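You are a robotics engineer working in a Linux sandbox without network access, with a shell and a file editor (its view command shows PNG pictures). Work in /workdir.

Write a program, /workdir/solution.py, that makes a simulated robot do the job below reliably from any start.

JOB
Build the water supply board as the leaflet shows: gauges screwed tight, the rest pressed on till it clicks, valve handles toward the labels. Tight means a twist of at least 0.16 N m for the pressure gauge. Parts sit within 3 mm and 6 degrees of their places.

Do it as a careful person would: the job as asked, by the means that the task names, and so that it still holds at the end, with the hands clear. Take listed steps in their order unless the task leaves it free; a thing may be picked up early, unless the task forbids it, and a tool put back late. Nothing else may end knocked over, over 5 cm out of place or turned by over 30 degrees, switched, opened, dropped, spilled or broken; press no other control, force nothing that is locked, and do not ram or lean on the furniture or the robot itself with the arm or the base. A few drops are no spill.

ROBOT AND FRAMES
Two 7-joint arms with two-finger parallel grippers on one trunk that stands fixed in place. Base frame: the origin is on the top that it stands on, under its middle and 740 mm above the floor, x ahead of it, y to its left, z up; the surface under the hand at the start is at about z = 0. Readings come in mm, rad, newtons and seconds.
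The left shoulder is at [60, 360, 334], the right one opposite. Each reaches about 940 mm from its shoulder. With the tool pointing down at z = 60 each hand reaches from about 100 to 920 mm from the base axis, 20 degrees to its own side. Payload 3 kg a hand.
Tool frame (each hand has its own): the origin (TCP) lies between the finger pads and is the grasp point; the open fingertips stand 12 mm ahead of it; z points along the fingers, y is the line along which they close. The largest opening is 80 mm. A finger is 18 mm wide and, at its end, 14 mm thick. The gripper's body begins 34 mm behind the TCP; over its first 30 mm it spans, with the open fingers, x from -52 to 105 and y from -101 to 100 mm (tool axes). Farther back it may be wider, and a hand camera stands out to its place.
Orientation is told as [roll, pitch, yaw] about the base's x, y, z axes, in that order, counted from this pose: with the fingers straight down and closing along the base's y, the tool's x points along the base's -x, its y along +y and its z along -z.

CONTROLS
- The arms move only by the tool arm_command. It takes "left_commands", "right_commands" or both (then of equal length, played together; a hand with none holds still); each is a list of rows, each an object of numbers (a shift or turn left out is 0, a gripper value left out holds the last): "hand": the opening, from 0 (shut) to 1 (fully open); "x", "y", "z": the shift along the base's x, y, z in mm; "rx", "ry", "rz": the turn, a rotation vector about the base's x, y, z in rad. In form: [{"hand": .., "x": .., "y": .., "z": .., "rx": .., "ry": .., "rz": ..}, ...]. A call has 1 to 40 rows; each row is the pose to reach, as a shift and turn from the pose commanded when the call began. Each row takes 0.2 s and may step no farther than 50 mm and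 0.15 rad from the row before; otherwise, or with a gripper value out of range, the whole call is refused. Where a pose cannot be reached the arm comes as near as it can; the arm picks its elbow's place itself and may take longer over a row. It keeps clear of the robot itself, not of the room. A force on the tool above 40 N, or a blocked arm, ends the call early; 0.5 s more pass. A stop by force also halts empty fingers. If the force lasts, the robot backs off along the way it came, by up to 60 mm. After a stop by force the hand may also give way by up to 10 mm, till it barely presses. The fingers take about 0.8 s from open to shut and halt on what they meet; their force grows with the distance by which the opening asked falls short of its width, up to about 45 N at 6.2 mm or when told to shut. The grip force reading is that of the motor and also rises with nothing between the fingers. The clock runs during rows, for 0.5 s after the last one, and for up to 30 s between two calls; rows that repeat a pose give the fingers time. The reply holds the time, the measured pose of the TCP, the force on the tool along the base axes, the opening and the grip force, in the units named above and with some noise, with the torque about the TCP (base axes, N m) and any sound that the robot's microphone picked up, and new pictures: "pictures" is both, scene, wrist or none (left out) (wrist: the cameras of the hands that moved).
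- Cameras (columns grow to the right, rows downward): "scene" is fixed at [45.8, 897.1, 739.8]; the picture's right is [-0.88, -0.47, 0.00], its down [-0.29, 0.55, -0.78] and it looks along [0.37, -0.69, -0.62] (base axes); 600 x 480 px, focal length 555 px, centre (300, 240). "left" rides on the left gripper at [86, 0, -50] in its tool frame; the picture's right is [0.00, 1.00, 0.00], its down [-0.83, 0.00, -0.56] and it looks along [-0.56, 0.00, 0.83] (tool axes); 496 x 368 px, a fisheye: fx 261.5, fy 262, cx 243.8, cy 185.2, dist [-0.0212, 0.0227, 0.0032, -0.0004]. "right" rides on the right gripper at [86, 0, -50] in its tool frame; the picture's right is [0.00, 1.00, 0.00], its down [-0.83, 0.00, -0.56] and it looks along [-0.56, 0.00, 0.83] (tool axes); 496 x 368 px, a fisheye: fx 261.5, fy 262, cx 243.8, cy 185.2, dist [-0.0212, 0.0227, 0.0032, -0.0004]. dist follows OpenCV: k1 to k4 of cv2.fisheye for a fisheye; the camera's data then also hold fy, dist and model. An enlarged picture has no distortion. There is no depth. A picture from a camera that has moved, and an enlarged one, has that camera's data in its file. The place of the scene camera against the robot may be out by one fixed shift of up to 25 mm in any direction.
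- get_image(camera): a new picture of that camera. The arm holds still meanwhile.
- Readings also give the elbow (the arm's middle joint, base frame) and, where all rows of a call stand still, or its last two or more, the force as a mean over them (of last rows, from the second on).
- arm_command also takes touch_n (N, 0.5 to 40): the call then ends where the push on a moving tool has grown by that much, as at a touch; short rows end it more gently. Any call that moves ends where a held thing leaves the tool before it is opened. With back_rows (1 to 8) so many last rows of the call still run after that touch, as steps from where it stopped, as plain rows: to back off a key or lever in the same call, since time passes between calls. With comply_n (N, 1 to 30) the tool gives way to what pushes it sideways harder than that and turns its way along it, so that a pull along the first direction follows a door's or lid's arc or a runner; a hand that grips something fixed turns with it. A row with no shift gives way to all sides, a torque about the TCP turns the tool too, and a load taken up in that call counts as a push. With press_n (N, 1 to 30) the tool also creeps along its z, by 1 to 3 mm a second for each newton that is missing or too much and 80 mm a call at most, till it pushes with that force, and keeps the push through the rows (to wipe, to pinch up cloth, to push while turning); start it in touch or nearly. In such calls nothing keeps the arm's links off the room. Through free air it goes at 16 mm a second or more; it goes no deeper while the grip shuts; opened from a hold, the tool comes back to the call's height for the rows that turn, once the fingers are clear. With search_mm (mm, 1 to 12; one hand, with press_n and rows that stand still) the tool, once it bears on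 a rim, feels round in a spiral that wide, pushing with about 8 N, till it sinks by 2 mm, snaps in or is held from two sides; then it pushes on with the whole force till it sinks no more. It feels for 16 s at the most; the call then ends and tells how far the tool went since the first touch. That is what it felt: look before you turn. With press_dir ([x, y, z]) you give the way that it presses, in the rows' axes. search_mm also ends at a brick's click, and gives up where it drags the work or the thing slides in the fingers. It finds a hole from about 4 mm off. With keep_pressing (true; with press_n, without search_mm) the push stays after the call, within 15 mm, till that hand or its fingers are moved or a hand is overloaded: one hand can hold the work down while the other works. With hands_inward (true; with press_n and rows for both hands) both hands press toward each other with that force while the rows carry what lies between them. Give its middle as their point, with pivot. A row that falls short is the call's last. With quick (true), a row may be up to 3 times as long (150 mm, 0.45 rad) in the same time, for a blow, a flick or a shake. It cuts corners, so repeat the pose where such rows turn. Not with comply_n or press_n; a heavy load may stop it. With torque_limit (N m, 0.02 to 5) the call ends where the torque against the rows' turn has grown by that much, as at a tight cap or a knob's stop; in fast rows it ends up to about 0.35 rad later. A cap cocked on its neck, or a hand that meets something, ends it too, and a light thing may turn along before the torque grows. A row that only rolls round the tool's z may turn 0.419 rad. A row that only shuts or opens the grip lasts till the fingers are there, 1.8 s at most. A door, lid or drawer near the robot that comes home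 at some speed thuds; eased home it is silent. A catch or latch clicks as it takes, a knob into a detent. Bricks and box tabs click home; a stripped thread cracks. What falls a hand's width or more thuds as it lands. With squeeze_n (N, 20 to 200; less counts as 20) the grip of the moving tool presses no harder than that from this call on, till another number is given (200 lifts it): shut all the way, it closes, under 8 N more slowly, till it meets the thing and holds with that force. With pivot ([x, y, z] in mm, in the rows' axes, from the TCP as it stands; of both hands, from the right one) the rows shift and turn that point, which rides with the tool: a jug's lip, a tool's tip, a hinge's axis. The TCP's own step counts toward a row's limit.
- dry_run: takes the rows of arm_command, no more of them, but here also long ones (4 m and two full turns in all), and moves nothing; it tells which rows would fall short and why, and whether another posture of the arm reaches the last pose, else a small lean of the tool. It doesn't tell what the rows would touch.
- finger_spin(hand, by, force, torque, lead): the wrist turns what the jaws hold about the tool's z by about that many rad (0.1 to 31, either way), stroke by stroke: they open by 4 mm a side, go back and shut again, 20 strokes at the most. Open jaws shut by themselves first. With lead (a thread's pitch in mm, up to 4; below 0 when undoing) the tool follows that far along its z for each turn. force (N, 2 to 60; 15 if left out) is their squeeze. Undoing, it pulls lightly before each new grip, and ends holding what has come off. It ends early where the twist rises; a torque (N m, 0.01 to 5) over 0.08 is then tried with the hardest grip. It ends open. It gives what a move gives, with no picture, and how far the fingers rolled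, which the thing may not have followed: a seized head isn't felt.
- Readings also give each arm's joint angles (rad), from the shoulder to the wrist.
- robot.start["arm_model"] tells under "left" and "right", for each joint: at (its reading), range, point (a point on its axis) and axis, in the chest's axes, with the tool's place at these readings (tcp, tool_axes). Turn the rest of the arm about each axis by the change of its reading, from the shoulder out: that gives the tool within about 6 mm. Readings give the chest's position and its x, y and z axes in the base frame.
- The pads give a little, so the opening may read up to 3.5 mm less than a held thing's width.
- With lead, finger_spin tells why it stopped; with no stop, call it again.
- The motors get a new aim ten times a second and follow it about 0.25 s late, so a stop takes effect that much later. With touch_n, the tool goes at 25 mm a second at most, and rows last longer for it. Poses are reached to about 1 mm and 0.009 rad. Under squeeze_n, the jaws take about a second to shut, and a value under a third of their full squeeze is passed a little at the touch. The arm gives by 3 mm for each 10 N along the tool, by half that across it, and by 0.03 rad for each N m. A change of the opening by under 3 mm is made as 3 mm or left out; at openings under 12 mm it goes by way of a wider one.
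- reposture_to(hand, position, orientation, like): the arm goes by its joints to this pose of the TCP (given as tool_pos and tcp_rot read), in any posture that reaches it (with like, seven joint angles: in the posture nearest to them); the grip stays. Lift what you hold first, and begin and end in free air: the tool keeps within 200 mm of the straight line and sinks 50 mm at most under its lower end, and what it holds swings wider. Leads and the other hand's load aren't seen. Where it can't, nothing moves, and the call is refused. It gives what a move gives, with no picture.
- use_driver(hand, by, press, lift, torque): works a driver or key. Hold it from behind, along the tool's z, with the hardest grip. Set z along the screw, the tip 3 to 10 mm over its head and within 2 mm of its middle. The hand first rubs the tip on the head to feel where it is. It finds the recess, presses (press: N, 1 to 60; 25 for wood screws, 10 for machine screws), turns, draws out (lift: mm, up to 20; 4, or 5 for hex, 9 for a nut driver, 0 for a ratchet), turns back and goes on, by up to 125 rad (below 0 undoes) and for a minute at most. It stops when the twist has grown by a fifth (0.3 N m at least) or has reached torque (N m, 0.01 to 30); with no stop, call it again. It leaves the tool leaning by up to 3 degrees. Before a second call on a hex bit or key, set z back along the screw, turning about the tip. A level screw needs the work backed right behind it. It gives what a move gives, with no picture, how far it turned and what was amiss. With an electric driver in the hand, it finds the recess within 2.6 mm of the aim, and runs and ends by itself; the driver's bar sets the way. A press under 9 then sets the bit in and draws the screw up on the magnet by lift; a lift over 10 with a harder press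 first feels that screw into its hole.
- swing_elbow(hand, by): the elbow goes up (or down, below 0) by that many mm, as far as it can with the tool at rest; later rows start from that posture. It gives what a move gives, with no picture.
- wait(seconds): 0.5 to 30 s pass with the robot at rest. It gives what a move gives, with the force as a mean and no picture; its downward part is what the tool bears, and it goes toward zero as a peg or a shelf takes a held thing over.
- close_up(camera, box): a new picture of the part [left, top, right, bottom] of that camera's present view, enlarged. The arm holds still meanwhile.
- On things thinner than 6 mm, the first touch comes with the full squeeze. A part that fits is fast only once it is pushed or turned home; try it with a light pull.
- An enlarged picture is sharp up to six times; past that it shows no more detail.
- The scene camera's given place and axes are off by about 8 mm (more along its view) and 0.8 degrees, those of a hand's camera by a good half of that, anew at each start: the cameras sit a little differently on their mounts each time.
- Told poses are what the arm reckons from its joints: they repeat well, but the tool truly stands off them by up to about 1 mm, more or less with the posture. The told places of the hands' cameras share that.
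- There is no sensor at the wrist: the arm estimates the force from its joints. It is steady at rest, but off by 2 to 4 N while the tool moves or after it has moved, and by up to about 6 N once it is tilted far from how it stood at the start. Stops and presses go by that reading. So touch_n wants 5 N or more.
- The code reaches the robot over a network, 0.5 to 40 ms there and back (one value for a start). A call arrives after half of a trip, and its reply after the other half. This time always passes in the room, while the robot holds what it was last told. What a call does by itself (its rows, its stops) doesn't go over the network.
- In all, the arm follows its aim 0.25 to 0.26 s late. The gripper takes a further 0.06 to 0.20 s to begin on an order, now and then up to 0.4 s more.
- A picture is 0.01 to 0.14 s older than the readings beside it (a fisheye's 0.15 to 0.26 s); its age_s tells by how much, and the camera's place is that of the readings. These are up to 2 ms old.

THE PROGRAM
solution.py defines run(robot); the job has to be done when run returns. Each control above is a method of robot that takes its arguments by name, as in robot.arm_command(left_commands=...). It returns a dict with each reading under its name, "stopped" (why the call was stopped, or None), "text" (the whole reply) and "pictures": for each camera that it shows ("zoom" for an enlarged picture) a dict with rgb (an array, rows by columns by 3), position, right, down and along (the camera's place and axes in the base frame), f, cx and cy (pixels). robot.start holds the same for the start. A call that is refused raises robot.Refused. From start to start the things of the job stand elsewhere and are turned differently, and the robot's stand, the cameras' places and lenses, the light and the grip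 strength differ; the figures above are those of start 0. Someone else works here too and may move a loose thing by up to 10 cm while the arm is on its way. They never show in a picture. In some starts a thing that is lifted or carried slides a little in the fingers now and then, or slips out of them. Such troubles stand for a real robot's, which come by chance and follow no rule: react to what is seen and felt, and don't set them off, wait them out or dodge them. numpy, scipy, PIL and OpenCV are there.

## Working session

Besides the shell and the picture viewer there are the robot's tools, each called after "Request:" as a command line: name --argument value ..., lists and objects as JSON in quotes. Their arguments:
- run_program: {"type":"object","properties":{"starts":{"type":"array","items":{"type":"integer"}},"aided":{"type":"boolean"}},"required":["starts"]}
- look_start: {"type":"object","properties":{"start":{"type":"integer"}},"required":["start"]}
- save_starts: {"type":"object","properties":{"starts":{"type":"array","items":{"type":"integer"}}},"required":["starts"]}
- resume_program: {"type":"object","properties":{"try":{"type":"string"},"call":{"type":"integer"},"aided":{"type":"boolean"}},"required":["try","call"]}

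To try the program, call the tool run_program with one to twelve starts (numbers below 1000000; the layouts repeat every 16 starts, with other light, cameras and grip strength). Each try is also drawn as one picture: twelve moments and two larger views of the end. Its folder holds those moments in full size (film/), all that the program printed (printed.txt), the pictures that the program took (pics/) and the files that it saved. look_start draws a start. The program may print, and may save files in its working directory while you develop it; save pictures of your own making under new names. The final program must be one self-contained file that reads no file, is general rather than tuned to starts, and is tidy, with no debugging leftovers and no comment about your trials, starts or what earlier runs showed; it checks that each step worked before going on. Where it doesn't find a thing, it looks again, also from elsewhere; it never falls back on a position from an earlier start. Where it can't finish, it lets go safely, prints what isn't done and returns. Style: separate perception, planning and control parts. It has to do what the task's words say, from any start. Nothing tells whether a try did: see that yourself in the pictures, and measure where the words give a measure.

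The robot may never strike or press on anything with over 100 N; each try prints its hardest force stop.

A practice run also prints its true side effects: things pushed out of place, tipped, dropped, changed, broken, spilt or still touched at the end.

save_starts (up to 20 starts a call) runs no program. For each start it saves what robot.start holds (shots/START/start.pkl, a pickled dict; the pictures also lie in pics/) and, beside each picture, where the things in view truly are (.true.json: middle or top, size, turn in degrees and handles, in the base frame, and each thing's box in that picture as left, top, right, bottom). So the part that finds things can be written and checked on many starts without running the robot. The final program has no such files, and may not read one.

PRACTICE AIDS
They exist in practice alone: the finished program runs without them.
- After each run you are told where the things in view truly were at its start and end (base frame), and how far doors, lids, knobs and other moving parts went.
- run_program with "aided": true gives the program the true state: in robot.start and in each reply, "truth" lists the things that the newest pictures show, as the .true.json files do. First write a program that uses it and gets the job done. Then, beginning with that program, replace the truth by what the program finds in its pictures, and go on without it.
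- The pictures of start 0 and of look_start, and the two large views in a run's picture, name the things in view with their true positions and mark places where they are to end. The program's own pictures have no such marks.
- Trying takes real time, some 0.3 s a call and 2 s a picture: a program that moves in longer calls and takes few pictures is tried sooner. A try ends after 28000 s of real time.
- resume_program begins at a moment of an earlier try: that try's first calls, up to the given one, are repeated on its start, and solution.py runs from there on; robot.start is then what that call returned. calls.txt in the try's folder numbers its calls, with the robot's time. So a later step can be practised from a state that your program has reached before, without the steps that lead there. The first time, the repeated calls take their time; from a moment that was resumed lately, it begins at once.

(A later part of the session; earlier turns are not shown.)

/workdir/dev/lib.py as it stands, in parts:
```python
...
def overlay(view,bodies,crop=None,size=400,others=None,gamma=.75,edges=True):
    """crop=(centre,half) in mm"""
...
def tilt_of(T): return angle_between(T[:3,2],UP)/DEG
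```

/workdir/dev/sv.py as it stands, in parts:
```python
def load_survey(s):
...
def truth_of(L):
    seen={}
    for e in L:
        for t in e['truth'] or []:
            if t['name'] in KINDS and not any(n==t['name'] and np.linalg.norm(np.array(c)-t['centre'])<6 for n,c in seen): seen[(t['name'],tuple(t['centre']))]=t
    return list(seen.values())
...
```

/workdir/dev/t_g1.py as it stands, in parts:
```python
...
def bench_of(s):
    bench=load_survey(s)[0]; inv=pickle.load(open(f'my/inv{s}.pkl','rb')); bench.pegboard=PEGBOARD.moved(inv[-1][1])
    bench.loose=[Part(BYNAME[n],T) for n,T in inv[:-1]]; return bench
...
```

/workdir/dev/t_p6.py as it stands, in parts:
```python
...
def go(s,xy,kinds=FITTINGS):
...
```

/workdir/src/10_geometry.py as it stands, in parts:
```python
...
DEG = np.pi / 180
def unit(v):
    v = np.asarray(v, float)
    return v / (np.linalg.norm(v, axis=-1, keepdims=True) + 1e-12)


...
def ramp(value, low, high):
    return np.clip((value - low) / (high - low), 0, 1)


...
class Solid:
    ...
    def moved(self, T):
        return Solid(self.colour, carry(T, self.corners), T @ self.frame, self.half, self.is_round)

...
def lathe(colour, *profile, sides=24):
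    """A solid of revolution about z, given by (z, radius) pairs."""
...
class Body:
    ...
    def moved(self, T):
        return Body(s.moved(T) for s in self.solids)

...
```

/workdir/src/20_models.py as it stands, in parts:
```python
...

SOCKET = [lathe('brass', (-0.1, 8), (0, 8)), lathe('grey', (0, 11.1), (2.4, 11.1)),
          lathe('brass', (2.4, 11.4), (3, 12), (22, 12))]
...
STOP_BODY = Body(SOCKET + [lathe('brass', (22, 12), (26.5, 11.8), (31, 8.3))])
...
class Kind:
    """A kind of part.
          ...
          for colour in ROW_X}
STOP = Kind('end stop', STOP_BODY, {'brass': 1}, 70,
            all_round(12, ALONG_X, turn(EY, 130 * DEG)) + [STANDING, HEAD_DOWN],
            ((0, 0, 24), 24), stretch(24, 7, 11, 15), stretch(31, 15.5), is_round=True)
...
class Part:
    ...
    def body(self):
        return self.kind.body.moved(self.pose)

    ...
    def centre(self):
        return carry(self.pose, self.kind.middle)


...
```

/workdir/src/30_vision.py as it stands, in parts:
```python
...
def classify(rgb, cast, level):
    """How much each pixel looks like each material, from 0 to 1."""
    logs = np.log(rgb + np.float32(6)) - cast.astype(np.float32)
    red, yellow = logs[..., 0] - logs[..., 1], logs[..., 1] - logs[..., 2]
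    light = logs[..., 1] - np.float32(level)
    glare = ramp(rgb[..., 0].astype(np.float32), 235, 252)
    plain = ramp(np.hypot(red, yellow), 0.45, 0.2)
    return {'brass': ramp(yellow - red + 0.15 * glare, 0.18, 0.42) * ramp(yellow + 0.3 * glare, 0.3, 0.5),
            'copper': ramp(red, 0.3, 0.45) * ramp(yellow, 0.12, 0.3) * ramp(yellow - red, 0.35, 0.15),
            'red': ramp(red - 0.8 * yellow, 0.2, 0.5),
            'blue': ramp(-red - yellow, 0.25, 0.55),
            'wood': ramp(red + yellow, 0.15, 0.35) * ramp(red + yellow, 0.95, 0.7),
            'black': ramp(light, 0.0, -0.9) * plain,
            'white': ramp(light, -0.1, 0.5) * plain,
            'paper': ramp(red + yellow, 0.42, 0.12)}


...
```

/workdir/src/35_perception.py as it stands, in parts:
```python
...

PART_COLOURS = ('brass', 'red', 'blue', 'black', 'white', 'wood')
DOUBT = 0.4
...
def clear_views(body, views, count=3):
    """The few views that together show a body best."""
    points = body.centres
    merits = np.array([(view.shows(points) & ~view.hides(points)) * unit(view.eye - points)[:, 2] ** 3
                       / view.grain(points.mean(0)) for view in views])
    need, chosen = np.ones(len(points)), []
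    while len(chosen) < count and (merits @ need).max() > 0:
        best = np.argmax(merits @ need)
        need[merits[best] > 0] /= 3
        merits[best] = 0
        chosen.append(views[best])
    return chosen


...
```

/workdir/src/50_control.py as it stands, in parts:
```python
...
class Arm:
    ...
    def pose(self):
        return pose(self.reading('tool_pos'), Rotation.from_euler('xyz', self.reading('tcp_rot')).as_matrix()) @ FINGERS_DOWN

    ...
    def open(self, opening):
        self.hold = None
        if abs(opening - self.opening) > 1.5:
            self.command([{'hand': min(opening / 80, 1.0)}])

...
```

```bash
cd /workdir; cat src/50_control.py src/60_job.py; cat dev/hooks.py dev/r1.py dev/lib.py dev/sv.py dev/t_p4.py dev/t_g1.py dev/t_g2.py
```

```text
# ======================================================================================================
# Control
# ======================================================================================================

class Setback(Exception):
    """A step didn't go as planned. where is the spot that needs another look, if there is one."""

    def __init__(self, message, where=None):
        super().__init__(message)
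        self.where = where


class Rig:
    """The robot and its latest readings."""

    def __init__(self, robot):
        self.robot, self.readings = robot, dict(robot.start)
        self.arms = {hand: Arm(self, hand) for hand in HANDS}

    def call(self, control, **arguments):
        try:
            reply = getattr(self.robot, control)(**arguments)
        except self.robot.Refused as refusal:
            raise Setback(f'{control} was refused: {refusal}') from refusal
        self.readings.update(reply)
        return reply

    def body(self):
        return sum((arm_body(arm.hand, arm.joints) + hand_body(arm.opening).moved(arm.pose)
                    for arm in self.arms.values()), TRUNK)


def clicked(reply):
    return any(sound in str(reply.get('heard')) for sound in ('snap', 'click'))


class Arm:
    """One arm with its hand and camera."""

    def __init__(self, rig, hand):
        self.rig, self.hand, self.hold, self.trail = rig, hand, None, []
        self.calibration, self.chance = Calibration(), np.random.default_rng(0)
        self.lens = View(rig.call('get_image', camera=hand)['pictures'][hand], self.calibration)

    def reading(self, name):
        return np.array(self.rig.readings[f'{self.hand}_{name}'], float)

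    @property
    def pose(self):
        return pose(self.reading('tool_pos'), Rotation.from_euler('xyz', self.reading('tcp_rot')).as_matrix()) @ FINGERS_DOWN

    @property
    def joints(self):
        return self.reading('joint angles')

    @property
    def opening(self):
        return float(self.reading('grip_width'))

    @property
    def part(self):
        return self.hold.part(self.pose)

    def picture(self, scenery=NOTHING):
        reply = self.rig.call('get_image', camera=self.hand)
        return View(reply['pictures'][self.hand], self.calibration, self.rig.body() + scenery)

    def sight(self, scenery=NOTHING):
        """The camera as it now stands, without a new picture."""
        self.lens.told, self.lens.cover = self.pose @ CAMERA_MOUNT, self.rig.body() + scenery
        self.lens.update()
        return self.lens

    def close_up(self, centre, half, scenery=NOTHING):
        """An enlarged picture of all within half of a point."""
        middle = self.sight().project(centre).clip(20, self.lens.size - 20)
        radius = self.lens.focal[0] * np.arctan(half / np.linalg.norm(centre - self.lens.eye))
        box = np.r_[(middle - radius).clip(0, None), np.minimum(middle + radius, self.lens.size)]
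        reply = self.rig.call('close_up', camera=self.hand, box=[int(round(edge)) for edge in box])
        return View(reply['pictures']['zoom'], self.calibration, self.rig.body() + scenery)

    def check_hold(self):
        if self.hold and self.opening < self.hold.grasp.width - 4:
            lost, self.hold = self.part, None
            raise Setback(f'the {lost.kind.name} slipped out of the {self.hand} hand', lost.centre)

    def command(self, rows, **options):
        reply = self.rig.call('arm_command', **{f'{self.hand}_commands': rows}, **options)
        self.check_hold()
        return reply

    def rows(self, path, step):
        """Rows that lead the tool straight through the poses, at most step apart."""
        start, rows = self.pose, []
        for a, b in zip([start, *path], path):
            move, rotation = difference(a, b)
            count = int(max(np.linalg.norm(move) / step, np.linalg.norm(rotation) / 0.1)) + 1
            for share in np.arange(1, count + 1) / count:
                T = pose(share * move + a[:3, 3]) @ turn(rotation, share) @ pose(axes=a[:3, :3])
                rows.append(dict(zip(('x', 'y', 'z', 'rx', 'ry', 'rz'), map(float, np.concatenate(difference(start, T))))))
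        return rows

    def can_follow(self, path):
        reply = self.rig.call('dry_run', **{f'{self.hand}_commands': self.rows(path, 40)})
        return not any('fall short' in key for key in reply)

    def short_of(self, T):
        return np.linalg.norm(T[:3, 3] - self.pose[:3, 3])

    def move(self, *path, step=30):
        """Goes straight through the poses in free air."""
        for _ in range(3):
            if self.command(self.rows(path, step))['stopped']:
                break
            if self.short_of(path[-1]) < 1.5:
                return
            path = path[-1:]
        if self.short_of(path[-1]) > 8:
            raise Setback(f'the {self.hand} hand was held up', self.pose[:3, 3])

    def feel(self, T, force=8):
        """Goes slowly toward a pose, till it touches something. Returns how far it stopped short."""
        self.command(self.rows([T], max(4.0, self.short_of(T) / 36)), touch_n=force)
        return self.short_of(T)

    def travel(self, space, goal):
        """Goes by its joints to a posture. Returns whether it got there."""
        for attempt in range(4):
            route = space.route(self.joints, goal, self.chance, direct=attempt == 0)
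            if route is None:
                return False
            for posture in route:
                self.trail.append(self.joints)
                if not self.swing(posture):
                    break
            else:
                return True
        return False

    def step_back(self):
        """Retraces its last swing. Returns whether there was one."""
        return bool(self.trail) and self.swing(self.trail.pop())

    def swing(self, goal):
        start = self.joints
        count = int(np.abs(goal - start).max() / 0.8) + 1
        for posture in np.linspace(start, goal, count + 1)[1:]:
            T = tool_pose(self.hand, posture)
            angles = Rotation.from_matrix((T @ FINGERS_DOWN)[:3, :3]).as_euler('xyz')
            try:
                reply = self.rig.call('reposture_to', hand=self.hand, position=T[:3, 3].tolist(),
                                      orientation=angles.tolist(), like=posture.tolist())
            except Setback:
                return False
            self.check_hold()
            if reply['stopped'] and self.short_of(T) > 10:
                raise Setback(f'the {self.hand} arm was stopped: {reply["stopped"]}', self.pose[:3, 3])
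        return True

    def open(self, opening):
        self.hold = None
        if abs(opening - self.opening) > 1.5:
            self.command([{'hand': min(opening / 80, 1.0)}])

    def shut(self):
        """Shuts the fingers with their whole force. Returns the width that they found."""
        self.command([{'hand': 0.0}] * 2)
        return self.opening

    def press(self, force, seconds, **options):
        """Presses straight down, then eases off. Returns whether something clicked, and the tool's lowest height."""
        reply = self.command([{'z': 0.0}] * int(seconds / 0.2), press_n=force, press_dir=[0, 0, -1], **options)
        lowest = self.pose[2, 3]
        self.ease()
        return clicked(reply), lowest

    def shove(self, depth):
        """A short, sharp push down, for what takes more than a steady press may give."""
        replies = [self.command([{'z': 0.0}] * 5, press_n=25, press_dir=[0, 0, -1]),
                   self.command([{'z': -depth}, {'z': -depth}, {'z': 6.0}])]
        self.ease()
        return any(map(clicked, replies))

    def ease(self):
        """Takes the push off what the tool bears on."""
        for _ in range(3):
            push = self.reading('force')[2]
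            if push < 6:
                return
            self.command([{'z': 0.3 * (push - 2)}])


# ======================================================================================================
# The job
# ======================================================================================================

class Crew:
    """The two arms at the bench: one works while the other keeps out of the way."""

    def __init__(self, robot):
        self.rig = Rig(robot)
        self.arms, self.bench = self.rig.arms, None

    def space(self, arm):
        other = self.arms[OTHER[arm.hand]]
        load = arm.hold.part(np.eye(4)).body if arm.hold else NOTHING
        if self.bench is None:
            return Space(arm.hand, NOTHING, other.joints, load, floor=360)
        obstacles = self.bench.obstacles() + (other.part.body if other.hold else NOTHING)
        return Space(arm.hand, obstacles, other.joints, load, self.bench.lane())

    def travel(self, arm, posture):
        return arm.travel(self.space(arm), posture)

    def park(self, arm):
        while joint_distance(arm.joints, PARKED) > 0.2 and not self.travel(arm, PARKED):
            if not arm.step_back():
                raise Setback(f'the {arm.hand} arm found no way to its rest')
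        arm.trail.clear()

    def use(self, hand):
        self.park(self.arms[OTHER[hand]])
        return self.arms[hand]


class Scout:
    """Looks about, and keeps what is known of the bench up to date."""

    def __init__(self, crew):
        self.crew = crew

    @property
    def bench(self):
        return self.crew.bench

    def scenery(self):
        return self.bench.furniture() if self.bench else NOTHING

    def aim(self, arm, points, distance, earlier=(), blockers=NOTHING, **limits):
        """Brings the arm's camera to where it sees the points. Returns whether it could."""
        other = self.crew.arms[OTHER[arm.hand]]
        blockers += self.scenery() + TRUNK + arm_body(other.hand, other.joints)
        posture = plan_look(self.crew.space(arm), arm.joints, points, distance, blockers,
                            [view.eye for view in earlier], **limits)
        arm.open(80)
        return posture is not None and self.crew.travel(arm, posture)

    def get_bearings(self):
        """Finds the board, and learns from its labels how the cameras really sit."""
        for arm in self.crew.arms.values():
            arm.move(shift(z=max(0.0, 430 - arm.pose[2, 3])) @ arm.pose)
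        for hand, (x, y) in itertools.product(HANDS, ((330, 0), (400, 200), (400, -200))):
            arm = self.crew.use(hand)
            if not self.aim(arm, np.array([(x, y, 0.0)]), 530, elevations=(72, 86)):
                continue
            board = find_board(arm.picture())
            if board is None:
                continue
            self.crew.bench = Bench(board)
            views = [view for hand in HANDS for view in self.view_labels(self.crew.use(hand))]
            self.bench.board, scores = calibrate(board, views)
            if np.median(scores) > 0.6:
                return
            self.crew.bench = None
        raise Setback('the board was not found')

    def view_labels(self, arm):
        side, views = SIDE[arm.hand], []
        for y, distance, azimuth in ((0, 400, 180), (110, 210, 180), (-100, 210, 180), (-100, 210, 270),
                                     (0, 400, 270), (110, 210, 90), (0, 380, 90), (0, 210, 30)):
            centre = carry(self.bench.board, (-40, side * y, BOARD_TOP))
            if self.aim(arm, centre[None], distance, azimuths=[side * azimuth + k for k in (0, -20, 20)]):
                views.append(arm.close_up(centre, 0.62 * distance))
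        return views

    def survey(self, around=None):
        """Looks over the bench, or over all near a point, square by square and from two sides."""
        bench = self.bench
        centres = [centre + BOARD_TOP * UP for centre in bench.grid(210, 105)
                   if around is None or np.abs(centre - around)[:2].max() < 250]
        tiles = [Tile(centre, 105, bench.furniture() + TRUNK) for centre in centres]
        for hand in HANDS:
            for tile in sorted(tiles, key=lambda tile: -SIDE[hand] * tile.centre[1]):
                for _ in range(3 if SIDE[hand] * tile.centre[1] > -60 else 0):
                    if tile.is_seen() or not self.aim(self.crew.use(hand), tile.unseen(), 420, tile.views,
                                                      elevations=(62, 78)):
                        break
                    arm = self.crew.arms[hand]
                    sight = arm.sight(self.scenery())
                    for other in tiles:
                        if other is tile or other.gains_by(sight):
                            other.add(arm.close_up(other.centre, 165, self.scenery()))
        bench.loose = [part for part in bench.loose if not any(tile.holds(part.centre) for tile in tiles)]
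        self.tiles = tiles
        self.interpret(tiles, around)

    def interpret(self, tiles, around):
        bench = self.bench
        views = [view for tile in tiles for view in tile.views]
        centres = np.array([tile.centre for tile in tiles])
        middle = (centres.min(0) + centres.max(0)) / 2
        overview = Patch(middle, np.abs(centres - middle).max() + 200, 5, views, bench.things()).merge()
        if around is None:
            found = find_pegboard(overview, views, BOARD_BASE.moved(bench.board) + bench.furniture())
            bench.pegboard = NOTHING if found is None else PEGBOARD.moved(found)
        bench.loose += find_parts(overview, views, bench.things(), [k for k in HEADERS.values() if bench.missing(k)])
        for tile in tiles:
            if tile.views:
                patch = Patch(tile.centre, tile.half + 45, 2.5, tile.views[:4], bench.things())
                found = find_parts(patch, views, bench.things(), FITTINGS)
                bench.loose += [part for part in found if tile.holds(part.centre, 10)]


# ---- development hooks ----
import pickle as _pk, time as _tm
np.set_printoptions(precision=1,suppress=True,linewidth=200)
_LOG=[]; _T0=_tm.time(); _TRUTH={}
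_call=Rig.call
def _logged(self,control,**a):
    try: r=_call(self,control,**a)
    except Setback as e:
        print('   [refused]',str(e)[:230]); raise
    if control in('get_image','close_up'):
        pic=list(r['pictures'].values())[0]
        _LOG.append(dict(pic=pic,cam=a['camera'],tag=control,state={k:v for k,v in self.readings.items() if k.startswith(('left_','right_'))},truth=r.get('truth')))
        pic['index']=len(_LOG)-1
    else:
        odd=[f'{k}: {str(v)[:150]}' for k,v in r.items() if 'short' in k or 'reach' in k or k=='heard' or (k=='stopped' and v and 'touch' not in v)]
        if odd: print('   [%s]'%control,*odd)
    return r
Rig.call=_logged
_vinit=View.__init__
def _vi(self,picture,*a,**k):
    _vinit(self,picture,*a,**k); self.index=picture.get('index')
View.__init__=_vi
def _say(*a): print('%5.0f'%(_tm.time()-_T0),*a,flush=True)
def run(robot):
    crew=Crew(robot); sc=Scout(crew); sc.get_bearings(); n=len(_LOG)
    _say(crew.bench.board[:3,3],round(heading(crew.bench.board[:3,0])/DEG,2),[a.calibration.offset*[1,1,1,57.3,57.3,57.3] for a in crew.arms.values()],n)
    sc.interpret=lambda *a:None
    sc.survey()
    _say(len(_LOG)-n,[len(t.unseen()) for t in sc.tiles],crew.rig.readings['time_s'])
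    _pk.dump(dict(log=_LOG,n=n,board=crew.bench.board,cal={h:(a.calibration.offset,a.calibration.cast) for h,a in crew.arms.items()},wide=[],tiles=[(t.centre,[v.index for v in t.views]) for t in sc.tiles]),open('log.pkl','wb'))
import glob,sys,pickle,time
sys.path.insert(0,'/workdir/dev')
for _f in sorted(glob.glob('/workdir/src/*.py')): exec(compile(open(_f).read(),_f,'exec'))
from data import load
from sheet import sheet
np.set_printoptions(precision=2,suppress=True,linewidth=160)
def overlay(view,bodies,crop=None,size=400,others=None,gamma=.75,edges=True):
    """crop=(centre,half) in mm"""
    if crop is None: lo=np.zeros(2); k=size/view.size.max()
    else:
        r=crop[1]/view.grain(crop[0]); lo=view.project(np.array(crop[0],float))-r; k=size/(2*r)
    im=cv2.warpAffine(view.rgb,np.array([[k,0,-lo[0]*k],[0,k,-lo[1]*k]]),(size,size),flags=cv2.INTER_CUBIC)
    im=np.ascontiguousarray((255*(im/255.)**gamma).astype(np.uint8))
    for b in bodies:
        try: P=outline_points(b,others or NOTHING,view,max(.5,4*view.grain(b.centres.mean(0))/k))[0]
        except ValueError: continue
        for u,v in (view.project(P)-lo)*k: cv2.circle(im,(int(u*16),int(v*16)),12,(0,255,0),-1,shift=4)
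    return im
KINDS={'hot ball valve':VALVES['red'],'cold ball valve':VALVES['blue'],'brass end stop':STOP,'pressure gauge':GAUGE,'hot water header':HEADERS['red'],'cold water header':HEADERS['blue']}
def cover_of(state):
    b=NOTHING
    for h in HANDS:
        q=np.array(state[h+'_joint angles']); T=pose(state[h+'_tool_pos'],Rotation.from_euler('xyz',state[h+'_tcp_rot']).as_matrix())@FINGERS_DOWN
        b=b+arm_body(h,q)+hand_body(state[h+'_grip_width']).moved(T)
    return b
def tilt_of(T): return angle_between(T[:3,2],UP)/DEG
def load_survey(s):
    f=sorted(glob.glob(f'/workdir/runs/0*_start{s}/log.pkl'))
    for g in f[::-1]:
        D=pickle.load(open(g,'rb'))
        if isinstance(D,dict) and 'tiles' in D: break
    else: return None
    B=D['board']; cal={h:Calibration(*D['cal'][h]) for h in D['cal']}
    bench=Bench(B); L=D['log']
    def V(i):
        v=View(L[i]['pic'],cal[L[i]['cam']],cover_of(L[i]['state'])+TRUNK+bench.furniture()); v.index=i; return v
    wide=[V(i) for i in D['wide']]; tiles=[]
    for c,idx in D['tiles']:
        t=Tile(c,105,bench.furniture()+TRUNK)
        for i in idx: t.add(V(i))
        tiles.append(t)
    return bench,wide,tiles,L
def truth_of(L):
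    seen={}
    for e in L:
        for t in e['truth'] or []:
            if t['name'] in KINDS and not any(n==t['name'] and np.linalg.norm(np.array(c)-t['centre'])<6 for n,c in seen): seen[(t['name'],tuple(t['centre']))]=t
    return list(seen.values())
def compare(found,L):
    T=truth_of(L); errs=[]
    for p in found:
        d=[np.linalg.norm(p.centre-t['centre']) if KINDS[t['name']] is p.kind else 1e3 for t in T]
        if T and min(d)<15: t=T.pop(int(np.argmin(d))); errs.append(f"{p.kind.name[0]}{p.kind.name.split()[-1][0]}{min(d):.0f}/{abs(tilt_of(p.pose)-t["tilt"]):.0f}({p.certainty*100:.0f})")
        else: print('   extra',p.kind.name,p.centre.round(),round(tilt_of(p.pose)),round(p.certainty,2),getattr(p,'dbg',''))
    for t in T: print('   missed',t['name'],t['centre'],t['tilt'])
    print('  ',' '.join(errs))
exec(open('/workdir/dev/lib.py').read()); exec(open('/workdir/dev/sv.py').read())
class C: pass
for s in map(int,sys.argv[1:]):
    r=load_survey(s)
    if not r: continue
    bench,wide,tiles,L=r; c=C(); c.bench=bench; t0=time.process_time()
    Scout(c).interpret(tiles,None)
    print(s,round(time.process_time()-t0,1),'s',len(bench.loose),'peg',bench.pegboard.centres[0].round() if bench.pegboard.solids else None)
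    compare(bench.loose,L); sys.stdout.flush()
    pickle.dump([(p.kind.name,p.pose) for p in bench.loose]+[('peg',bench.pegboard.solids[0].frame@shift(z=-4.5))],open(f'my/inv{s}.pkl','wb'))
exec(open('/workdir/dev/lib.py').read()); exec(open('/workdir/dev/sv.py').read())
BYNAME={k.name:k for k in KINDS.values()}
def bench_of(s):
    bench=load_survey(s)[0]; inv=pickle.load(open(f'my/inv{s}.pkl','rb')); bench.pegboard=PEGBOARD.moved(inv[-1][1])
    bench.loose=[Part(BYNAME[n],T) for n,T in inv[:-1]]; return bench
def gdesc(p):
    g=p.grasp; T=p.tool
    return f"{p.hand[0]} {'UP' if g.upright else 'side'} w{g.width:.0f}+{g.spare:.0f} at{g.local[:3,3].round().astype(int).tolist()} tilt{angle_between(T[:3,2],-UP)/DEG:.0f} m{g.merit:.1f}"
if __name__=='__main__':
  for s in map(int,sys.argv[1:]):
    bench=bench_of(s); print('start',s,bench.board[:2,3].round())
    for step in STEPS:
        for place in step:
            t0=time.process_time(); finals=seating_grasps(bench,place); t1=time.process_time()
            cands=[p for p in bench.loose if p.kind is place.kind]
            for part in cands:
                pk=next(plan_picks(part,bench.obstacles([part]),finals),None)
                if pk: break
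                print('      no pick',part.kind.name,part.centre.round(),round(tilt_of(part.pose)),'any:',next(plan_picks(part,bench.obstacles([part])),None) is not None)
            t2=time.process_time(); m=''
            bench.loose.remove(part)
            if pk and not pk.grasp.upright:
                mt=next(plan_meetings(bench,pk.hand,Hold(part.kind,pk.grasp,None),finals[OTHER[pk.hand]],pk.posture),None)
                m='NO MEETING' if mt is None else f"meet{tool_pose(pk.hand,mt.giving_posture)[:3,3].round().astype(int).tolist()} x{abs(pk.grasp.local[:3,1]@mt.grasp.local[:3,1]):.2f} m{mt.grasp.merit:.1f}"
            print(f"  {place.kind.name:11s} {len(finals['left']):2d}/{len(finals['right']):2d}",part.centre.round().astype(int)[:2],gdesc(pk) if pk else 'NONE',m,f'{t1-t0:.1f} {t2-t1:.1f} {time.process_time()-t2:.1f}',flush=True)
            bench.fitted[place]=Part(place.kind,bench.seat(place))
import sys; argv=sys.argv; __name__='x'
exec(open('/workdir/dev/t_g1.py').read())
# vertical-tool reach
for z in (15,50,130,160,240):
    rs=[r for r in range(100,950,10) if any(len(postures('left',pose((60+r,360,z))@turn(UP,y)@FINGERS_DOWN)) for y in (0,1.5,3,-1.5))]
    sp=Space('left',NOTHING,PARKED,floor=-100)
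    r2=[r for r in range(100,950,10) if any(sp.reach([pose((60+r,360,z))@turn(UP,y)@FINGERS_DOWN],HOME) for y in (0,1.5,3,-1.5))]
    print(z,rs[0],rs[-1],r2[:1],r2[-1:])
from collections import Counter
def why(space,path):
    o=postures(space.hand,path[0])
    if not len(o): return 'ik0'
    if space.room(o).max()<=MARGIN: return 'room0'
    for T in path[1:]:
        o=postures(space.hand,T,144)
        if not len(o): return 'ik1'
        if space.room(o,False).max()<MARGIN: return 'room1'
    return 'ok' if space.reach(path,HOME) else 'cost'
for s,xy in ((0,(523,184)),(0,(292,280)),(0,(475,3)),(1,(178,29)),(1,(480,-100)),(1,(18,191)),(2,(454,4)),(2,(250,310)),(4,(90,-2)),(5,(655,360)),(5,(153,526)),(7,(289,525)),(7,(145,242)),(7,(560,251)),(7,(473,117))):
    bench=bench_of(s); part=min(bench.loose,key=lambda p:np.linalg.norm(p.centre[:2]-xy)); obs=bench.obstacles([part])
    G=list(free_grasps(part,obs+TRUNK)); U=upright_grasps(part.kind)
    S=[g for g in G if g.upright or taking_grasps(U,g)]
    low=bench.supports().distance(part.body.corners()).min()
    print(s,part.kind.name,xy,'gap %.1f'%low,'free',len(G),'serve',len(S),end=' ')
    for h in HANDS:
        sp=Space(h,obs,PARKED); print(h[0],dict(Counter(why(sp,approach(part.pose@g.local)) for g in (S or G)[:40])),end=' ')
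    print(flush=True)
```

View /workdir/start0/pics/000_scene.png

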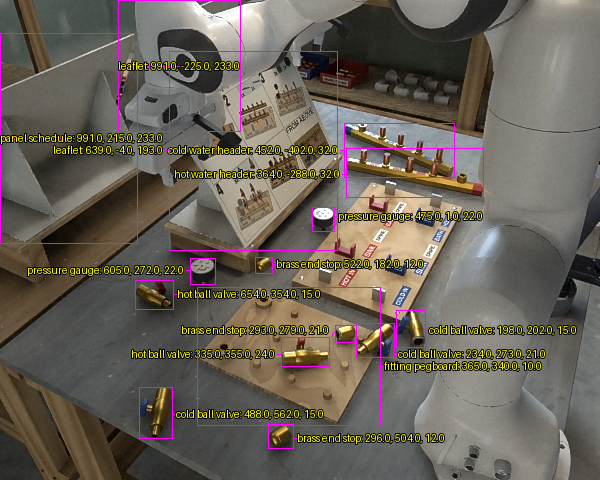

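```bash
cd /workdir; ls my | head -80; ls runs | tail -30; ls runs/025* ; cat dev/x_base.py dev/x13.py dev/x12.py | head -120
```

```text
a.txt
b.txt
brd.png
cal.pkl
cal2.py
inv0.pkl
inv1.pkl
inv10.pkl
inv11.pkl
inv12.pkl
inv13.pkl
inv14.pkl
inv15.pkl
inv2.pkl
inv3.pkl
inv4.pkl
inv5.pkl
inv6.pkl
inv7.pkl
inv8.pkl
inv9.pkl
leaf.png
m0.png
m1.png
m2.png
m3.png
o.png
s0.png
sheet.png
t.py
truths.py
010_start15
011_start7
012_start7
013_start7
014_start7
015_start7
016_start7
017_start7
018_start7
019_start7
020_start7
021_start7
022_start7
023_start0
024_start1
024_start2
024_start3
024_start4
024_start5
024_start6
024_start7
024_start8
025_start10
025_start11
025_start12
025_start13
025_start14
025_start15
025_start6
025_start9
runs/025_start10:
calls.txt
film
film.png
log.pkl
pics
printed.txt
solution.py

runs/025_start11:
calls.txt
film
film.png
log.pkl
pics
printed.txt
solution.py

runs/025_start12:
calls.txt
film
film.png
log.pkl
pics
printed.txt
solution.py

runs/025_start13:
calls.txt
film
film.png
log.pkl
pics
printed.txt
solution.py

runs/025_start14:
calls.txt
film
film.png
log.pkl
pics
printed.txt
solution.py

runs/025_start15:
calls.txt
film
film.png
log.pkl
pics
printed.txt
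solution.py

runs/025_start6:
calls.txt
film
film.png
log.pkl
pics
printed.txt
solution.py

runs/025_start9:
calls.txt
film
film.png
log.pkl
pics
printed.txt
solution.py
import numpy as np, json, pickle, time, os
from scipy.spatial.transform import Rotation as Rot
R0=np.diag([-1.,1,-1])
def R_of(rpy): return Rot.from_euler('xyz',rpy).as_matrix()@R0
def rpy_of(R): return Rot.from_matrix(R@R0).as_euler('xyz')
def Rd(roll=0,pitch=0,yaw=0): return R_of(np.radians([roll,pitch,yaw]))
class X:
    def __init__(s,robot):
        s.r=robot; s.last=dict(robot.start); s.log=[]
    def upd(s,r):
        s.last.update({k:v for k,v in r.items() if k!='pictures'}); return r
    def pose(s,h): return np.array(s.last[h+'_tool_pos'],float),R_of(s.last[h+'_tcp_rot'])
    def rows(s,h,p,R=None,step=45,astep=0.13,grip=None):
        p0,Ra=s.pose(h); R=Ra if R is None else R
        d=np.array(p,float)-p0; w=Rot.from_matrix(R@Ra.T).as_rotvec()
        n=max(1,int(np.ceil(max(np.linalg.norm(d)/step,np.linalg.norm(w)/astep))))
        rows=[dict(zip(['x','y','z','rx','ry','rz'],map(float,np.r_[d,w]*(i+1)/n))) for i in range(n)]
        if grip is not None:
            for r in rows: r['hand']=grip/80
        return rows
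    def move(s,h,p,R=None,step=45,astep=0.13,grip=None,**k):
        rows=s.rows(h,p,R,step,astep,grip)
        while len(rows)>40:
            s.upd(s.r.arm_command(**{h+'_commands':rows[:40]},**k)); rows=s.rows(h,p,R,step,astep,grip)
        r=s.upd(s.r.arm_command(**{h+'_commands':rows},**k))
        e=np.array(r[h+'_tool_pos'])-p
        if r['stopped'] or np.linalg.norm(e)>2: print('move',h,np.round(p),'err',np.round(e,1),r['stopped'])
        return r
    def grip(s,h,w,**k):
        return s.upd(s.r.arm_command(**{h+'_commands':[{'hand':w/80}]},**k))
    def pic(s,cam,tag=''):
        r=s.upd(s.r.get_image(camera=cam)); p=r['pictures'][cam]; s.keep(p,cam,tag,r); return p
    def zoom(s,cam,box,tag=''):
        r=s.upd(s.r.close_up(camera=cam,box=[int(round(b)) for b in box])); p=r['pictures']['zoom']; s.keep(p,cam,tag,r,box); return p
    def keep(s,p,cam,tag,r,box=None):
        s.log.append(dict(pic=p,cam=cam,tag=tag,box=box,state={k:v for k,v in s.last.items() if k not in('pictures','text','arm_model')},truth=r.get('truth')))
    def save(s): pickle.dump(s.log,open('log.pkl','wb'))
    def look(s,h,target,dist,pitch=0,yaw=0,roll=0):
        R=Rd(roll,pitch,yaw); cam=np.array(target)-dist*(R@np.array([-.562,0,.827]))
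        return s.move(h,cam-R@np.array([86,0,-50.]),R)
    def zoomc(s,h,k,tag='',c=(244,185)):
        return s.zoom(h,[c[0]-248/k,c[1]-184/k,c[0]+248/k,c[1]+184/k],tag)
def pull(x,h):
    x.grip(h,34); x.move(h,[386,-17,135],Rd()); x.move(h,[386,-17,98],Rd(),step=10); x.grip(h,0)
    r=cmd(x,h,[{'z':1.*i} for i in range(1,9)],touch_n=7); show('pull',r,h); tru(x,'stop')
    x.move(h,[386,-17,98],Rd(),step=2); x.grip(h,34); x.move(h,[386,-17,135],Rd())
def run(robot):
    x=X(robot); h='right'; x.upd(robot.wait(seconds=.5))
    pull(x,h)
    x.grip(h,0); x.move(h,[386,-17,122],Rd())
    r=cmd(x,h,[{'z':-2.*i} for i in range(1,21)],touch_n=6); show('touch',r,h)
    for f in (22,26,30):
        r=cmd(x,h,[{}]*10,press_n=f); show('press',r,h)
    for i in range(6):
        r=cmd(x,h,[{'z':-.6},{'z':-.6},{'z':-.6}]); show('more',r,h)
        if r['stopped']: break
    tru(x,'stop'); x.move(h,[386,-17,135],Rd()); pull(x,h)
def run(robot):
    x=X(robot); h='left'
    a=np.array([-.21,.978,0]); mouth=np.array([289,525,12.])-15.5*a; th=np.radians(15); up=np.array([0,0,1.])
    Rg=frame_zx(-up*np.cos(th)+a*np.sin(th),-a); g=mouth+6*a+up*3.5
    Tpart=np.linalg.inv(TT(g,Rg))@TT(mouth,frame_zx(a,up)); x.move(h,[450,450,350],Rg)
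    aw=np.array([0,-1,1])/2**.5; u=np.array([0,1,1])/2**.5; H=np.array([380,0,330.])
    Tg=TT(H,frame_zx(aw,u))@np.linalg.inv(Tpart)
    assert jmove(x,h,best_q(h,Tg[:3,3],Tg[:3,:3])); x.move(h,Tg[:3,3],Tg[:3,:3]); x.zoom(h,[150,180,338,368],'hand')
    h='right'; Rr=frame_zx(-aw,[-1,0,0]); repost(x,h,H+aw*150,Rr); x.grip(h,32)
    x.move(h,H+aw*60,Rr); x.zoom(h,[120,120,368,368],'near')
    r=x.move(h,H+aw*24,Rr,step=10); show('at',r,h); show('at',r,'left'); x.zoom(h,[120,120,368,368],'at'); x.zoom('left',[120,120,368,368],'at')
    r=x.grip(h,0); show('take',r,h); show('take',r,'left')
    x.grip('left',36); x.zoom(h,[120,120,368,368],'took'); x.move(h,H+aw*120,Rr); x.zoom(h,[150,180,338,368],'took')
    repost(x,'left',np.array([330,640,420.]),Rd(0,0,45))
    S=np.array([386,-17,94.]); repost(x,h,S+[0,0,120],Rd()); r=x.move(h,S+[0,0,24+6]); show('above',r,h); x.zoom(h,[150,150,338,338],'above'); tru(x,'stop')
    r=cmd(x,h,[{'z':-2.*i} for i in range(1,21)],touch_n=6); show('touch',r,h); tru(x,'stop')
    for f in (8,15,22,30):
        r=cmd(x,h,[{}]*10,press_n=f); show('press',r,h)
    tru(x,'stop'); x.zoom(h,[150,150,338,338],'pressed')
    r=cmd(x,h,[{'z':1.*i} for i in range(1,7)],touch_n=6); show('pull',r,h); tru(x,'stop')
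    x.grip(h,34); p,R=x.pose(h); x.move(h,p+[0,0,120],R); tru(x,'stop')
    x.save()
```

```bash
cd /workdir; cat > dev/t_p10.py <<'E'
import sys; argv=sys.argv; __name__='x'
exec(open('/workdir/dev/t_g1.py').read())
ims=[]
for s in (0,2,3,4,5,6,7,10,15):
    bench,wide,tiles,L=load_survey(s); b=bench_of(s); T=truth_of(L); views=[v for t in tiles for v in t.views]
    for p in b.loose:
        t=min(T,key=lambda t:np.linalg.norm(p.centre-t['centre']))
        e=np.linalg.norm(p.centre-t['centre']); dt=abs(tilt_of(p.pose)-t['tilt'])
        if e>5 or dt>10:
            print(s,p.kind.name,p.centre.round(),round(tilt_of(p.pose)),t['centre'],t['tilt'])
            for v in clear_views(p.body,views,2): ims.append(overlay(v,[p.body],(p.centre,p.kind.radius*1.5+5),240))
cv2.imwrite('my/o.png',np.vstack([np.hstack((ims+[ims[0]*0]*6)[i:i+6]) for i in range(0,len(ims),6)])[...,::-1])
E
python dev/t_p10.py
```

```text
0 blue valve [196. 201.   4.] 87 [198.0, 202.0, 15.0] 94
2 end stop [454.   2.  18.] 22 [453.0, 4.0, 12.0] 90
2 end stop [456.  63.  18.] 22 [455.0, 66.0, 12.0] 90
3 end stop [260. 285.  14.] 103 [260.0, 287.0, 12.0] 90
4 end stop [156. 164.  17.] 7 [159.0, 165.0, 12.0] 90
4 red valve [315. 288.  15.] 94 [313.0, 288.0, 24.0] 94
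4 blue valve [409. 245.  16.] 94 [407.0, 246.0, 24.0] 94
4 end stop [621. 230.  14.] 103 [621.0, 230.0, 12.0] 90
5 end stop [540. 587.   4.] 91 [541.0, 585.0, 12.0] 90
6 end stop [599. 340.  14.] 101 [602.0, 337.0, 12.0] 90
7 end stop [103. 200.  14.] 103 [104.0, 202.0, 12.0] 90
7 end stop [463. 189.  17.] 9 [466.0, 188.0, 12.0] 90
10 end stop [ 80. 219.  17.] 9 [81.0, 222.0, 12.0] 90
15 end stop [494. 362.  21.] 79 [493.0, 362.0, 21.0] 90
```

View /workdir/my/o.png

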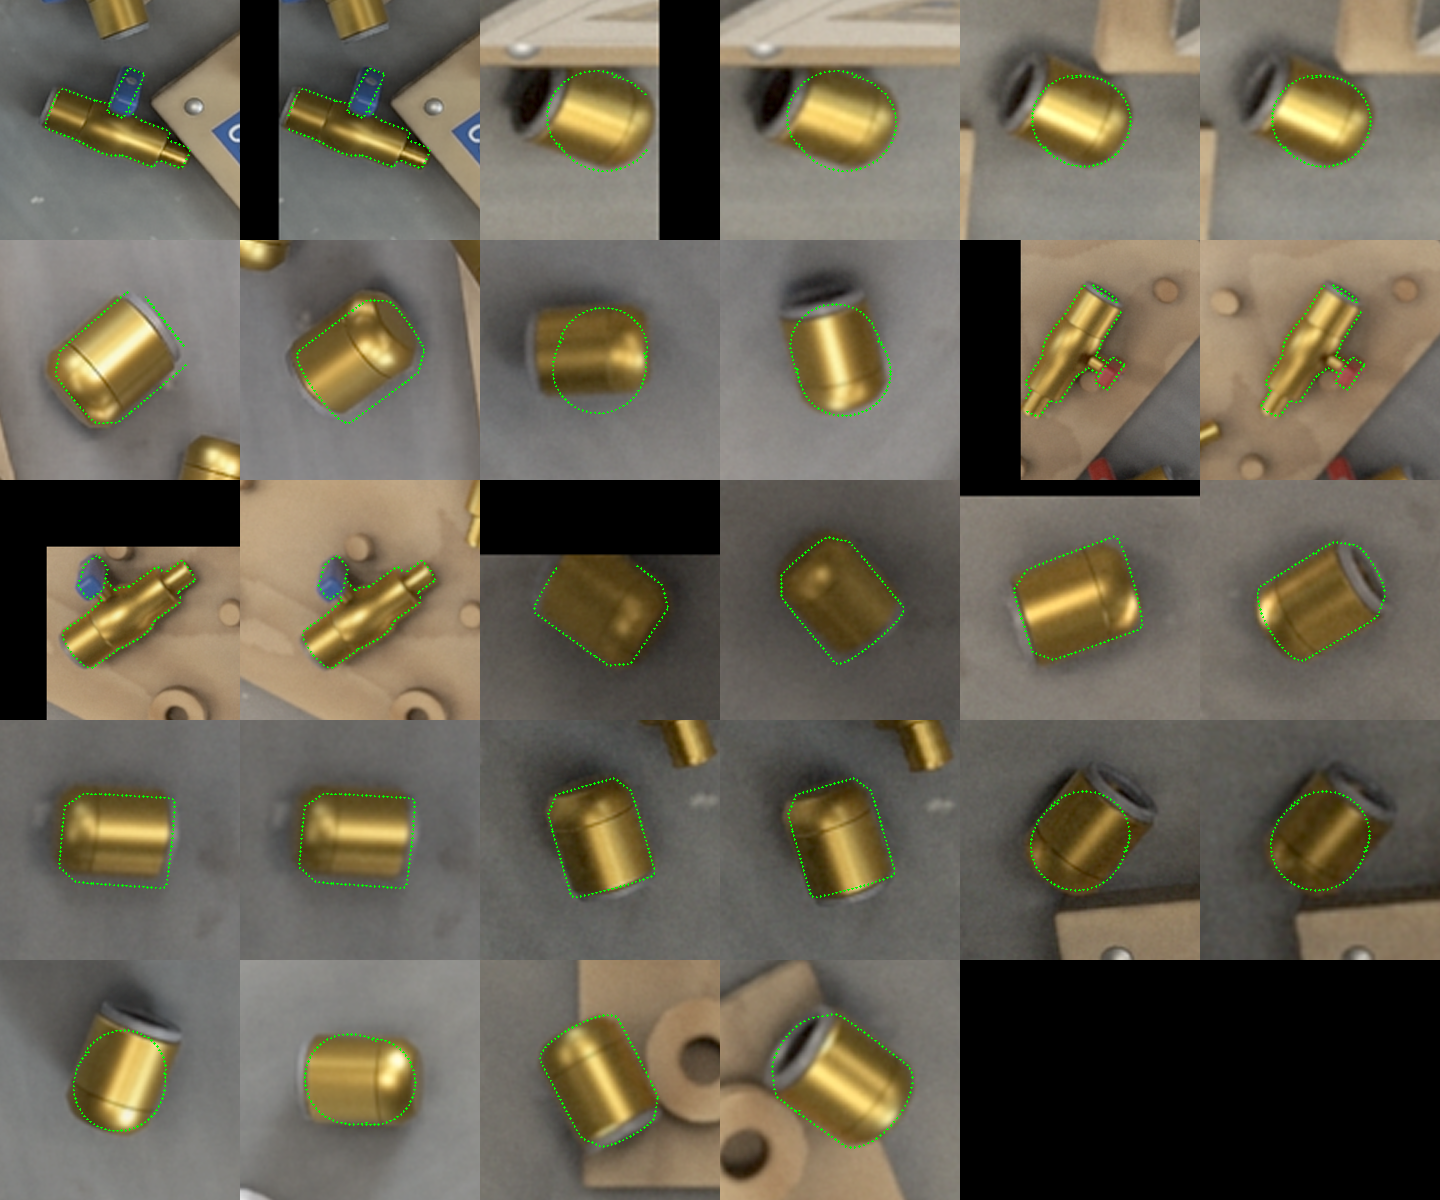

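```bash
cd /workdir; cat > dev/t_p11.py <<'E'
import sys; argv=sys.argv; __name__='x'
exec(open('/workdir/dev/t_g1.py').read())
ims=[]
for s,c in ((13,(315,118,15)),(11,None)):
    bench,wide,tiles,L=load_survey(s); views=[v for t in tiles for v in t.views]
    if c is None: c=[t['centre'] for t in truth_of(L) if t['name']=='brass end stop' and t['tilt']>110][0]
    b=STOP.body.moved(pose(np.array(c)-[0,0,15]))
    for v in clear_views(b,views,6): ims.append(overlay(v,[],(np.array(c,float),40),240))
cv2.imwrite('my/o.png',np.vstack([np.hstack((ims+[ims[0]*0]*6)[i:i+6]) for i in range(0,len(ims),6)])[...,::-1])
E
python dev/t_p11.py; grep -n "true\|truly" -i runs/025_start13/printed.txt | head -3
```

```text
(no output)
```

View /workdir/my/o.png

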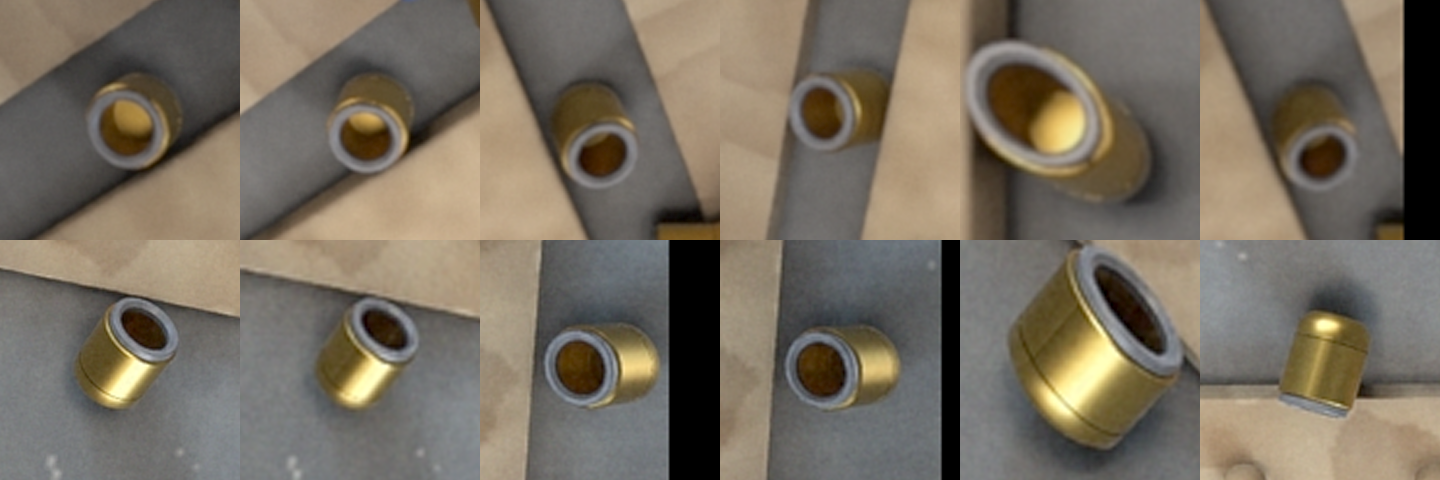

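```bash
cd /workdir; python - <<'E'
import re
def sub(f,a,b,n=1):
    s=open(f).read(); assert a in s,(f,a); open(f,'w').write(s.replace(a,b,n))
sub('src/20_models.py',"SOCKET = [lathe('brass', (-0.1, 8), (0, 8))","SOCKET = [lathe('bore', (-0.1, 8), (0, 8))")
sub('src/20_models.py',"STOP = Kind('end stop', STOP_BODY, {'brass': 1}, 70,","STOP = Kind('end stop', STOP_BODY, {'brass': 1, 'bore': 1}, 70,")
sub('src/30_vision.py',"""    return {'brass': ramp(yellow - red + 0.15 * glare, 0.18, 0.42) * ramp(yellow + 0.3 * glare, 0.3, 0.5),
""","""    brass = ramp(yellow - red + 0.15 * glare, 0.18, 0.42) * ramp(yellow + 0.3 * glare, 0.3, 0.5)
    return {'brass': brass,
            'bore': np.maximum(brass, ramp(light, -0.4, -1.0)),
""")
sub('src/35_perception.py',"PART_COLOURS = ('brass', 'red',","PART_COLOURS = ('brass', 'bore', 'red',")
sub('src/35_perception.py',"""    need, chosen = np.ones(len(points)), []
""","""    sights = unit(np.array([view.eye for view in views]) - points.mean(0))
    need, chosen = np.ones(len(points)), []
""")
sub('src/35_perception.py',"""        merits[best] = 0
""","""        merits[sights @ sights[best] > np.cos(12 * DEG)] /= 10
        merits[best] = 0
""")
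E
cat > dev/ed.py <<'E'
def sub(f,a,b,n=1):
    f='/workdir/src/'+f; s=open(f).read(); assert s.count(a)>=1,(f,a); assert n!=1 or s.count(a)==1,('many',f,a); open(f,'w').write(s.replace(a,b))
E
cat dev/t_p6.py
```

```text
exec(open('/workdir/dev/lib.py').read()); exec(open('/workdir/dev/sv.py').read())
DEBUG=True
def go(s,xy,kinds=FITTINGS):
    bench,wide,tiles,L=load_survey(s); views=[v for t in tiles for v in t.views]
    inv=pickle.load(open(f'my/inv{s}.pkl','rb')); bench.pegboard=PEGBOARD.moved(inv[-1][1])
    print('start',s,xy)
    if kinds is not FITTINGS:
        p=Patch(carry(bench.board,(35,0,18.)),720,5,views,bench.things()).merge()
    else:
        t=min(tiles,key=lambda t:np.abs(t.centre[:2]-xy).max()); p=Patch(t.centre,150,2.5,t.views[:4],bench.things()); print(len(t.views))
    return find_parts(p,views,bench.things(),kinds)
if __name__=='__main__':
    go(1,(306,-447),list(HEADERS.values())); go(5,(306,-447),list(HEADERS.values())); go(1,(179,29)); go(7,(402,368))
```

```bash
cd /workdir; export OMP_NUM_THREADS=1 OPENBLAS_NUM_THREADS=1; cat > my/t.py <<'E'
__name__='x'
exec(open('/workdir/dev/t_p6.py').read())
for s,xy in ((13,(315,118)),(2,(454,30)),(4,(159,165)),(7,(466,188)),(10,(81,222))):
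    t0=time.process_time(); go(s,xy); print(time.process_time()-t0)
E
python my/t.py
```

```text
start 13 (315, 118)
2
   rough red valve 939 [216. 256.  16.] 94
     refine red valve [218. 255.  19.] 95 0.63 {'brass': np.float64(0.84), 'red': np.float64(0.88)} True
   rough red valve 779 [123. 159.  16.] 94
     refine red valve [127. 158.   8.] 94 0.73 {'brass': np.float64(0.86), 'red': np.float64(0.89)} True
   rough blue valve 523 [381. 149.  26.] 94
     refine blue valve [380. 153.  23.] 73 0.79 {'brass': np.float64(0.89), 'blue': np.float64(0.48)} True
   rough gauge 173 [201.  56.  34.] 90
   rough end stop 214 [198.  61.  12.] 90
     refine end stop [200.  58.   8.] 90 0.46 {'brass': np.float64(0.73)} True
   rough end stop 51 [318. 114.  16.] 180
9.576203707
start 2 (454, 30)
2
   rough red valve 968 [321.  73.  21.] 94
     refine red valve [322.  65.  24.] 80 0.74 {'brass': np.float64(0.86), 'red': np.float64(0.88)} True
   rough gauge 279 [471.  56.  24.] 90
     refine gauge [517.  51.  23.] 180 0.15 {'black': np.float64(0.58)} False
   rough gauge 208 [469.  -7.  24.] 90
     refine gauge [464.  11.  21.] 90 0.2 {'black': np.float64(0.36), 'brass': np.float64(0.79)} True
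   rough gauge 112 [541.  63.  27.] 180
   rough end stop 304 [454.   6.  12.] 90
     refine end stop [454.   5.  12.] 98 0.75 {'brass': np.float64(0.82)} True
   rough end stop 294 [456.  66.  12.] 90
     refine end stop [456.  67.  12.] 93 0.74 {'brass': np.float64(0.8)} True
   rough end stop 50 [329.  78.  16.] 130
11.663768548999998
start 4 (159, 165)
2
   rough red valve 869 [316. 289.  16.] 94
     refine red valve [315. 288.  16.] 94 0.8 {'brass': np.float64(0.9), 'red': np.float64(0.83)} True
   rough red valve 330 [409. 259.  16.] 94
     refine red valve [413. 259.  22.] 94 0.54 {'brass': np.float64(0.81), 'red': np.float64(0.0)} False
   rough red valve 330 [409. 259.  16.] 94
     refine red valve [413. 259.  22.] 94 0.54 {'brass': np.float64(0.81), 'red': np.float64(0.0)} False
   rough red valve 330 [409. 259.  16.] 94
     refine red valve [413. 259.  22.] 94 0.54 {'brass': np.float64(0.81), 'red': np.float64(0.0)} False
   rough red valve 330 [409. 259.  16.] 94
     refine red valve [413. 259.  22.] 94 0.54 {'brass': np.float64(0.81), 'red': np.float64(0.0)} False
   rough blue valve 364 [409. 246.  16.] 94
     refine blue valve [407. 245.  23.] 94 0.75 {'brass': np.float64(0.84), 'blue': np.float64(0.54)} True
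   rough gauge 84 [326. 351.  24.] 90
   rough end stop 221 [159. 164.  16.] 0
     refine end stop [154. 167.   9.] 99 0.48 {'brass': np.float64(0.79)} True
   rough end stop 115 [219. 351.  16.] 130
     refine end stop [214. 373.  10.] 90 0.36 {'brass': np.float64(0.93)} True
   rough end stop 106 [381. 354.  16.] 130
     refine end stop [357. 372.  12.] 90 0.58 {'brass': np.float64(0.91)} True
   rough end stop 97 [384. 354.  16.] 130
     refine end stop [386. 361.  11.] 90 0.4 {'brass': np.float64(0.72)} True
   rough end stop 86 [356. 354.  16.] 130
     refine end stop [368. 360.  18.] 130 0.31 {'bore': np.float64(0.76)} False
22.688393436000002
start 7 (466, 188)
2
   rough blue valve 874 [469. 118.  21.] 94
     refine blue valve [468. 121.  21.] 79 0.65 {'brass': np.float64(0.85), 'blue': np.float64(0.57)} True
   rough blue valve 537 [382. 238.  26.] 94
     refine blue valve [388. 228.  25.] 101 0.69 {'brass': np.float64(0.86), 'blue': np.float64(0.6)} True
   rough gauge 407 [469. 175.  24.] 90
     refine gauge [467. 179.  24.] 90 0.13 {'black': np.float64(0.26), 'white': np.float64(0.02), 'brass': np.float64(0.84)} True
   rough gauge 367 [457. 200.  24.] 90
     refine gauge [468. 169.  25.] 90 0.09 {'black': np.float64(0.3), 'brass': np.float64(0.67)} True
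   rough gauge 180 [534. 240.  24.] 90
   rough end stop 310 [462. 185.  16.] 130
     refine end stop [466. 187.  14.] 92 0.72 {'brass': np.float64(0.85)} True
   rough end stop 105 [544. 248.  16.] 130
     refine end stop [564. 260.  12.] 90 0.44 {'brass': np.float64(0.95)} True
   rough end stop 55 [537. 240.  32.] 180
13.409926872
start 10 (81, 222)
2
   rough red valve 822 [44. 78. 16.] 94
     refine red valve [41. 79. 15.] 94 0.59 {'brass': np.float64(0.79), 'red': np.float64(0.46)} True
   rough gauge 242 [107.  48.  22.] 0
     refine gauge [105.  96.  30.] 0 0.04 {'black': np.float64(0.04), 'white': np.float64(0.54)} False
   rough gauge 195 [-6. 38. 22.] 180
   rough end stop 244 [ 82. 223.  12.] 90
     refine end stop [ 80. 222.  10.] 99 0.62 {'brass': np.float64(0.82)} True
   rough end stop 46 [147.  95.  16.] 180
7.038633064999999
```

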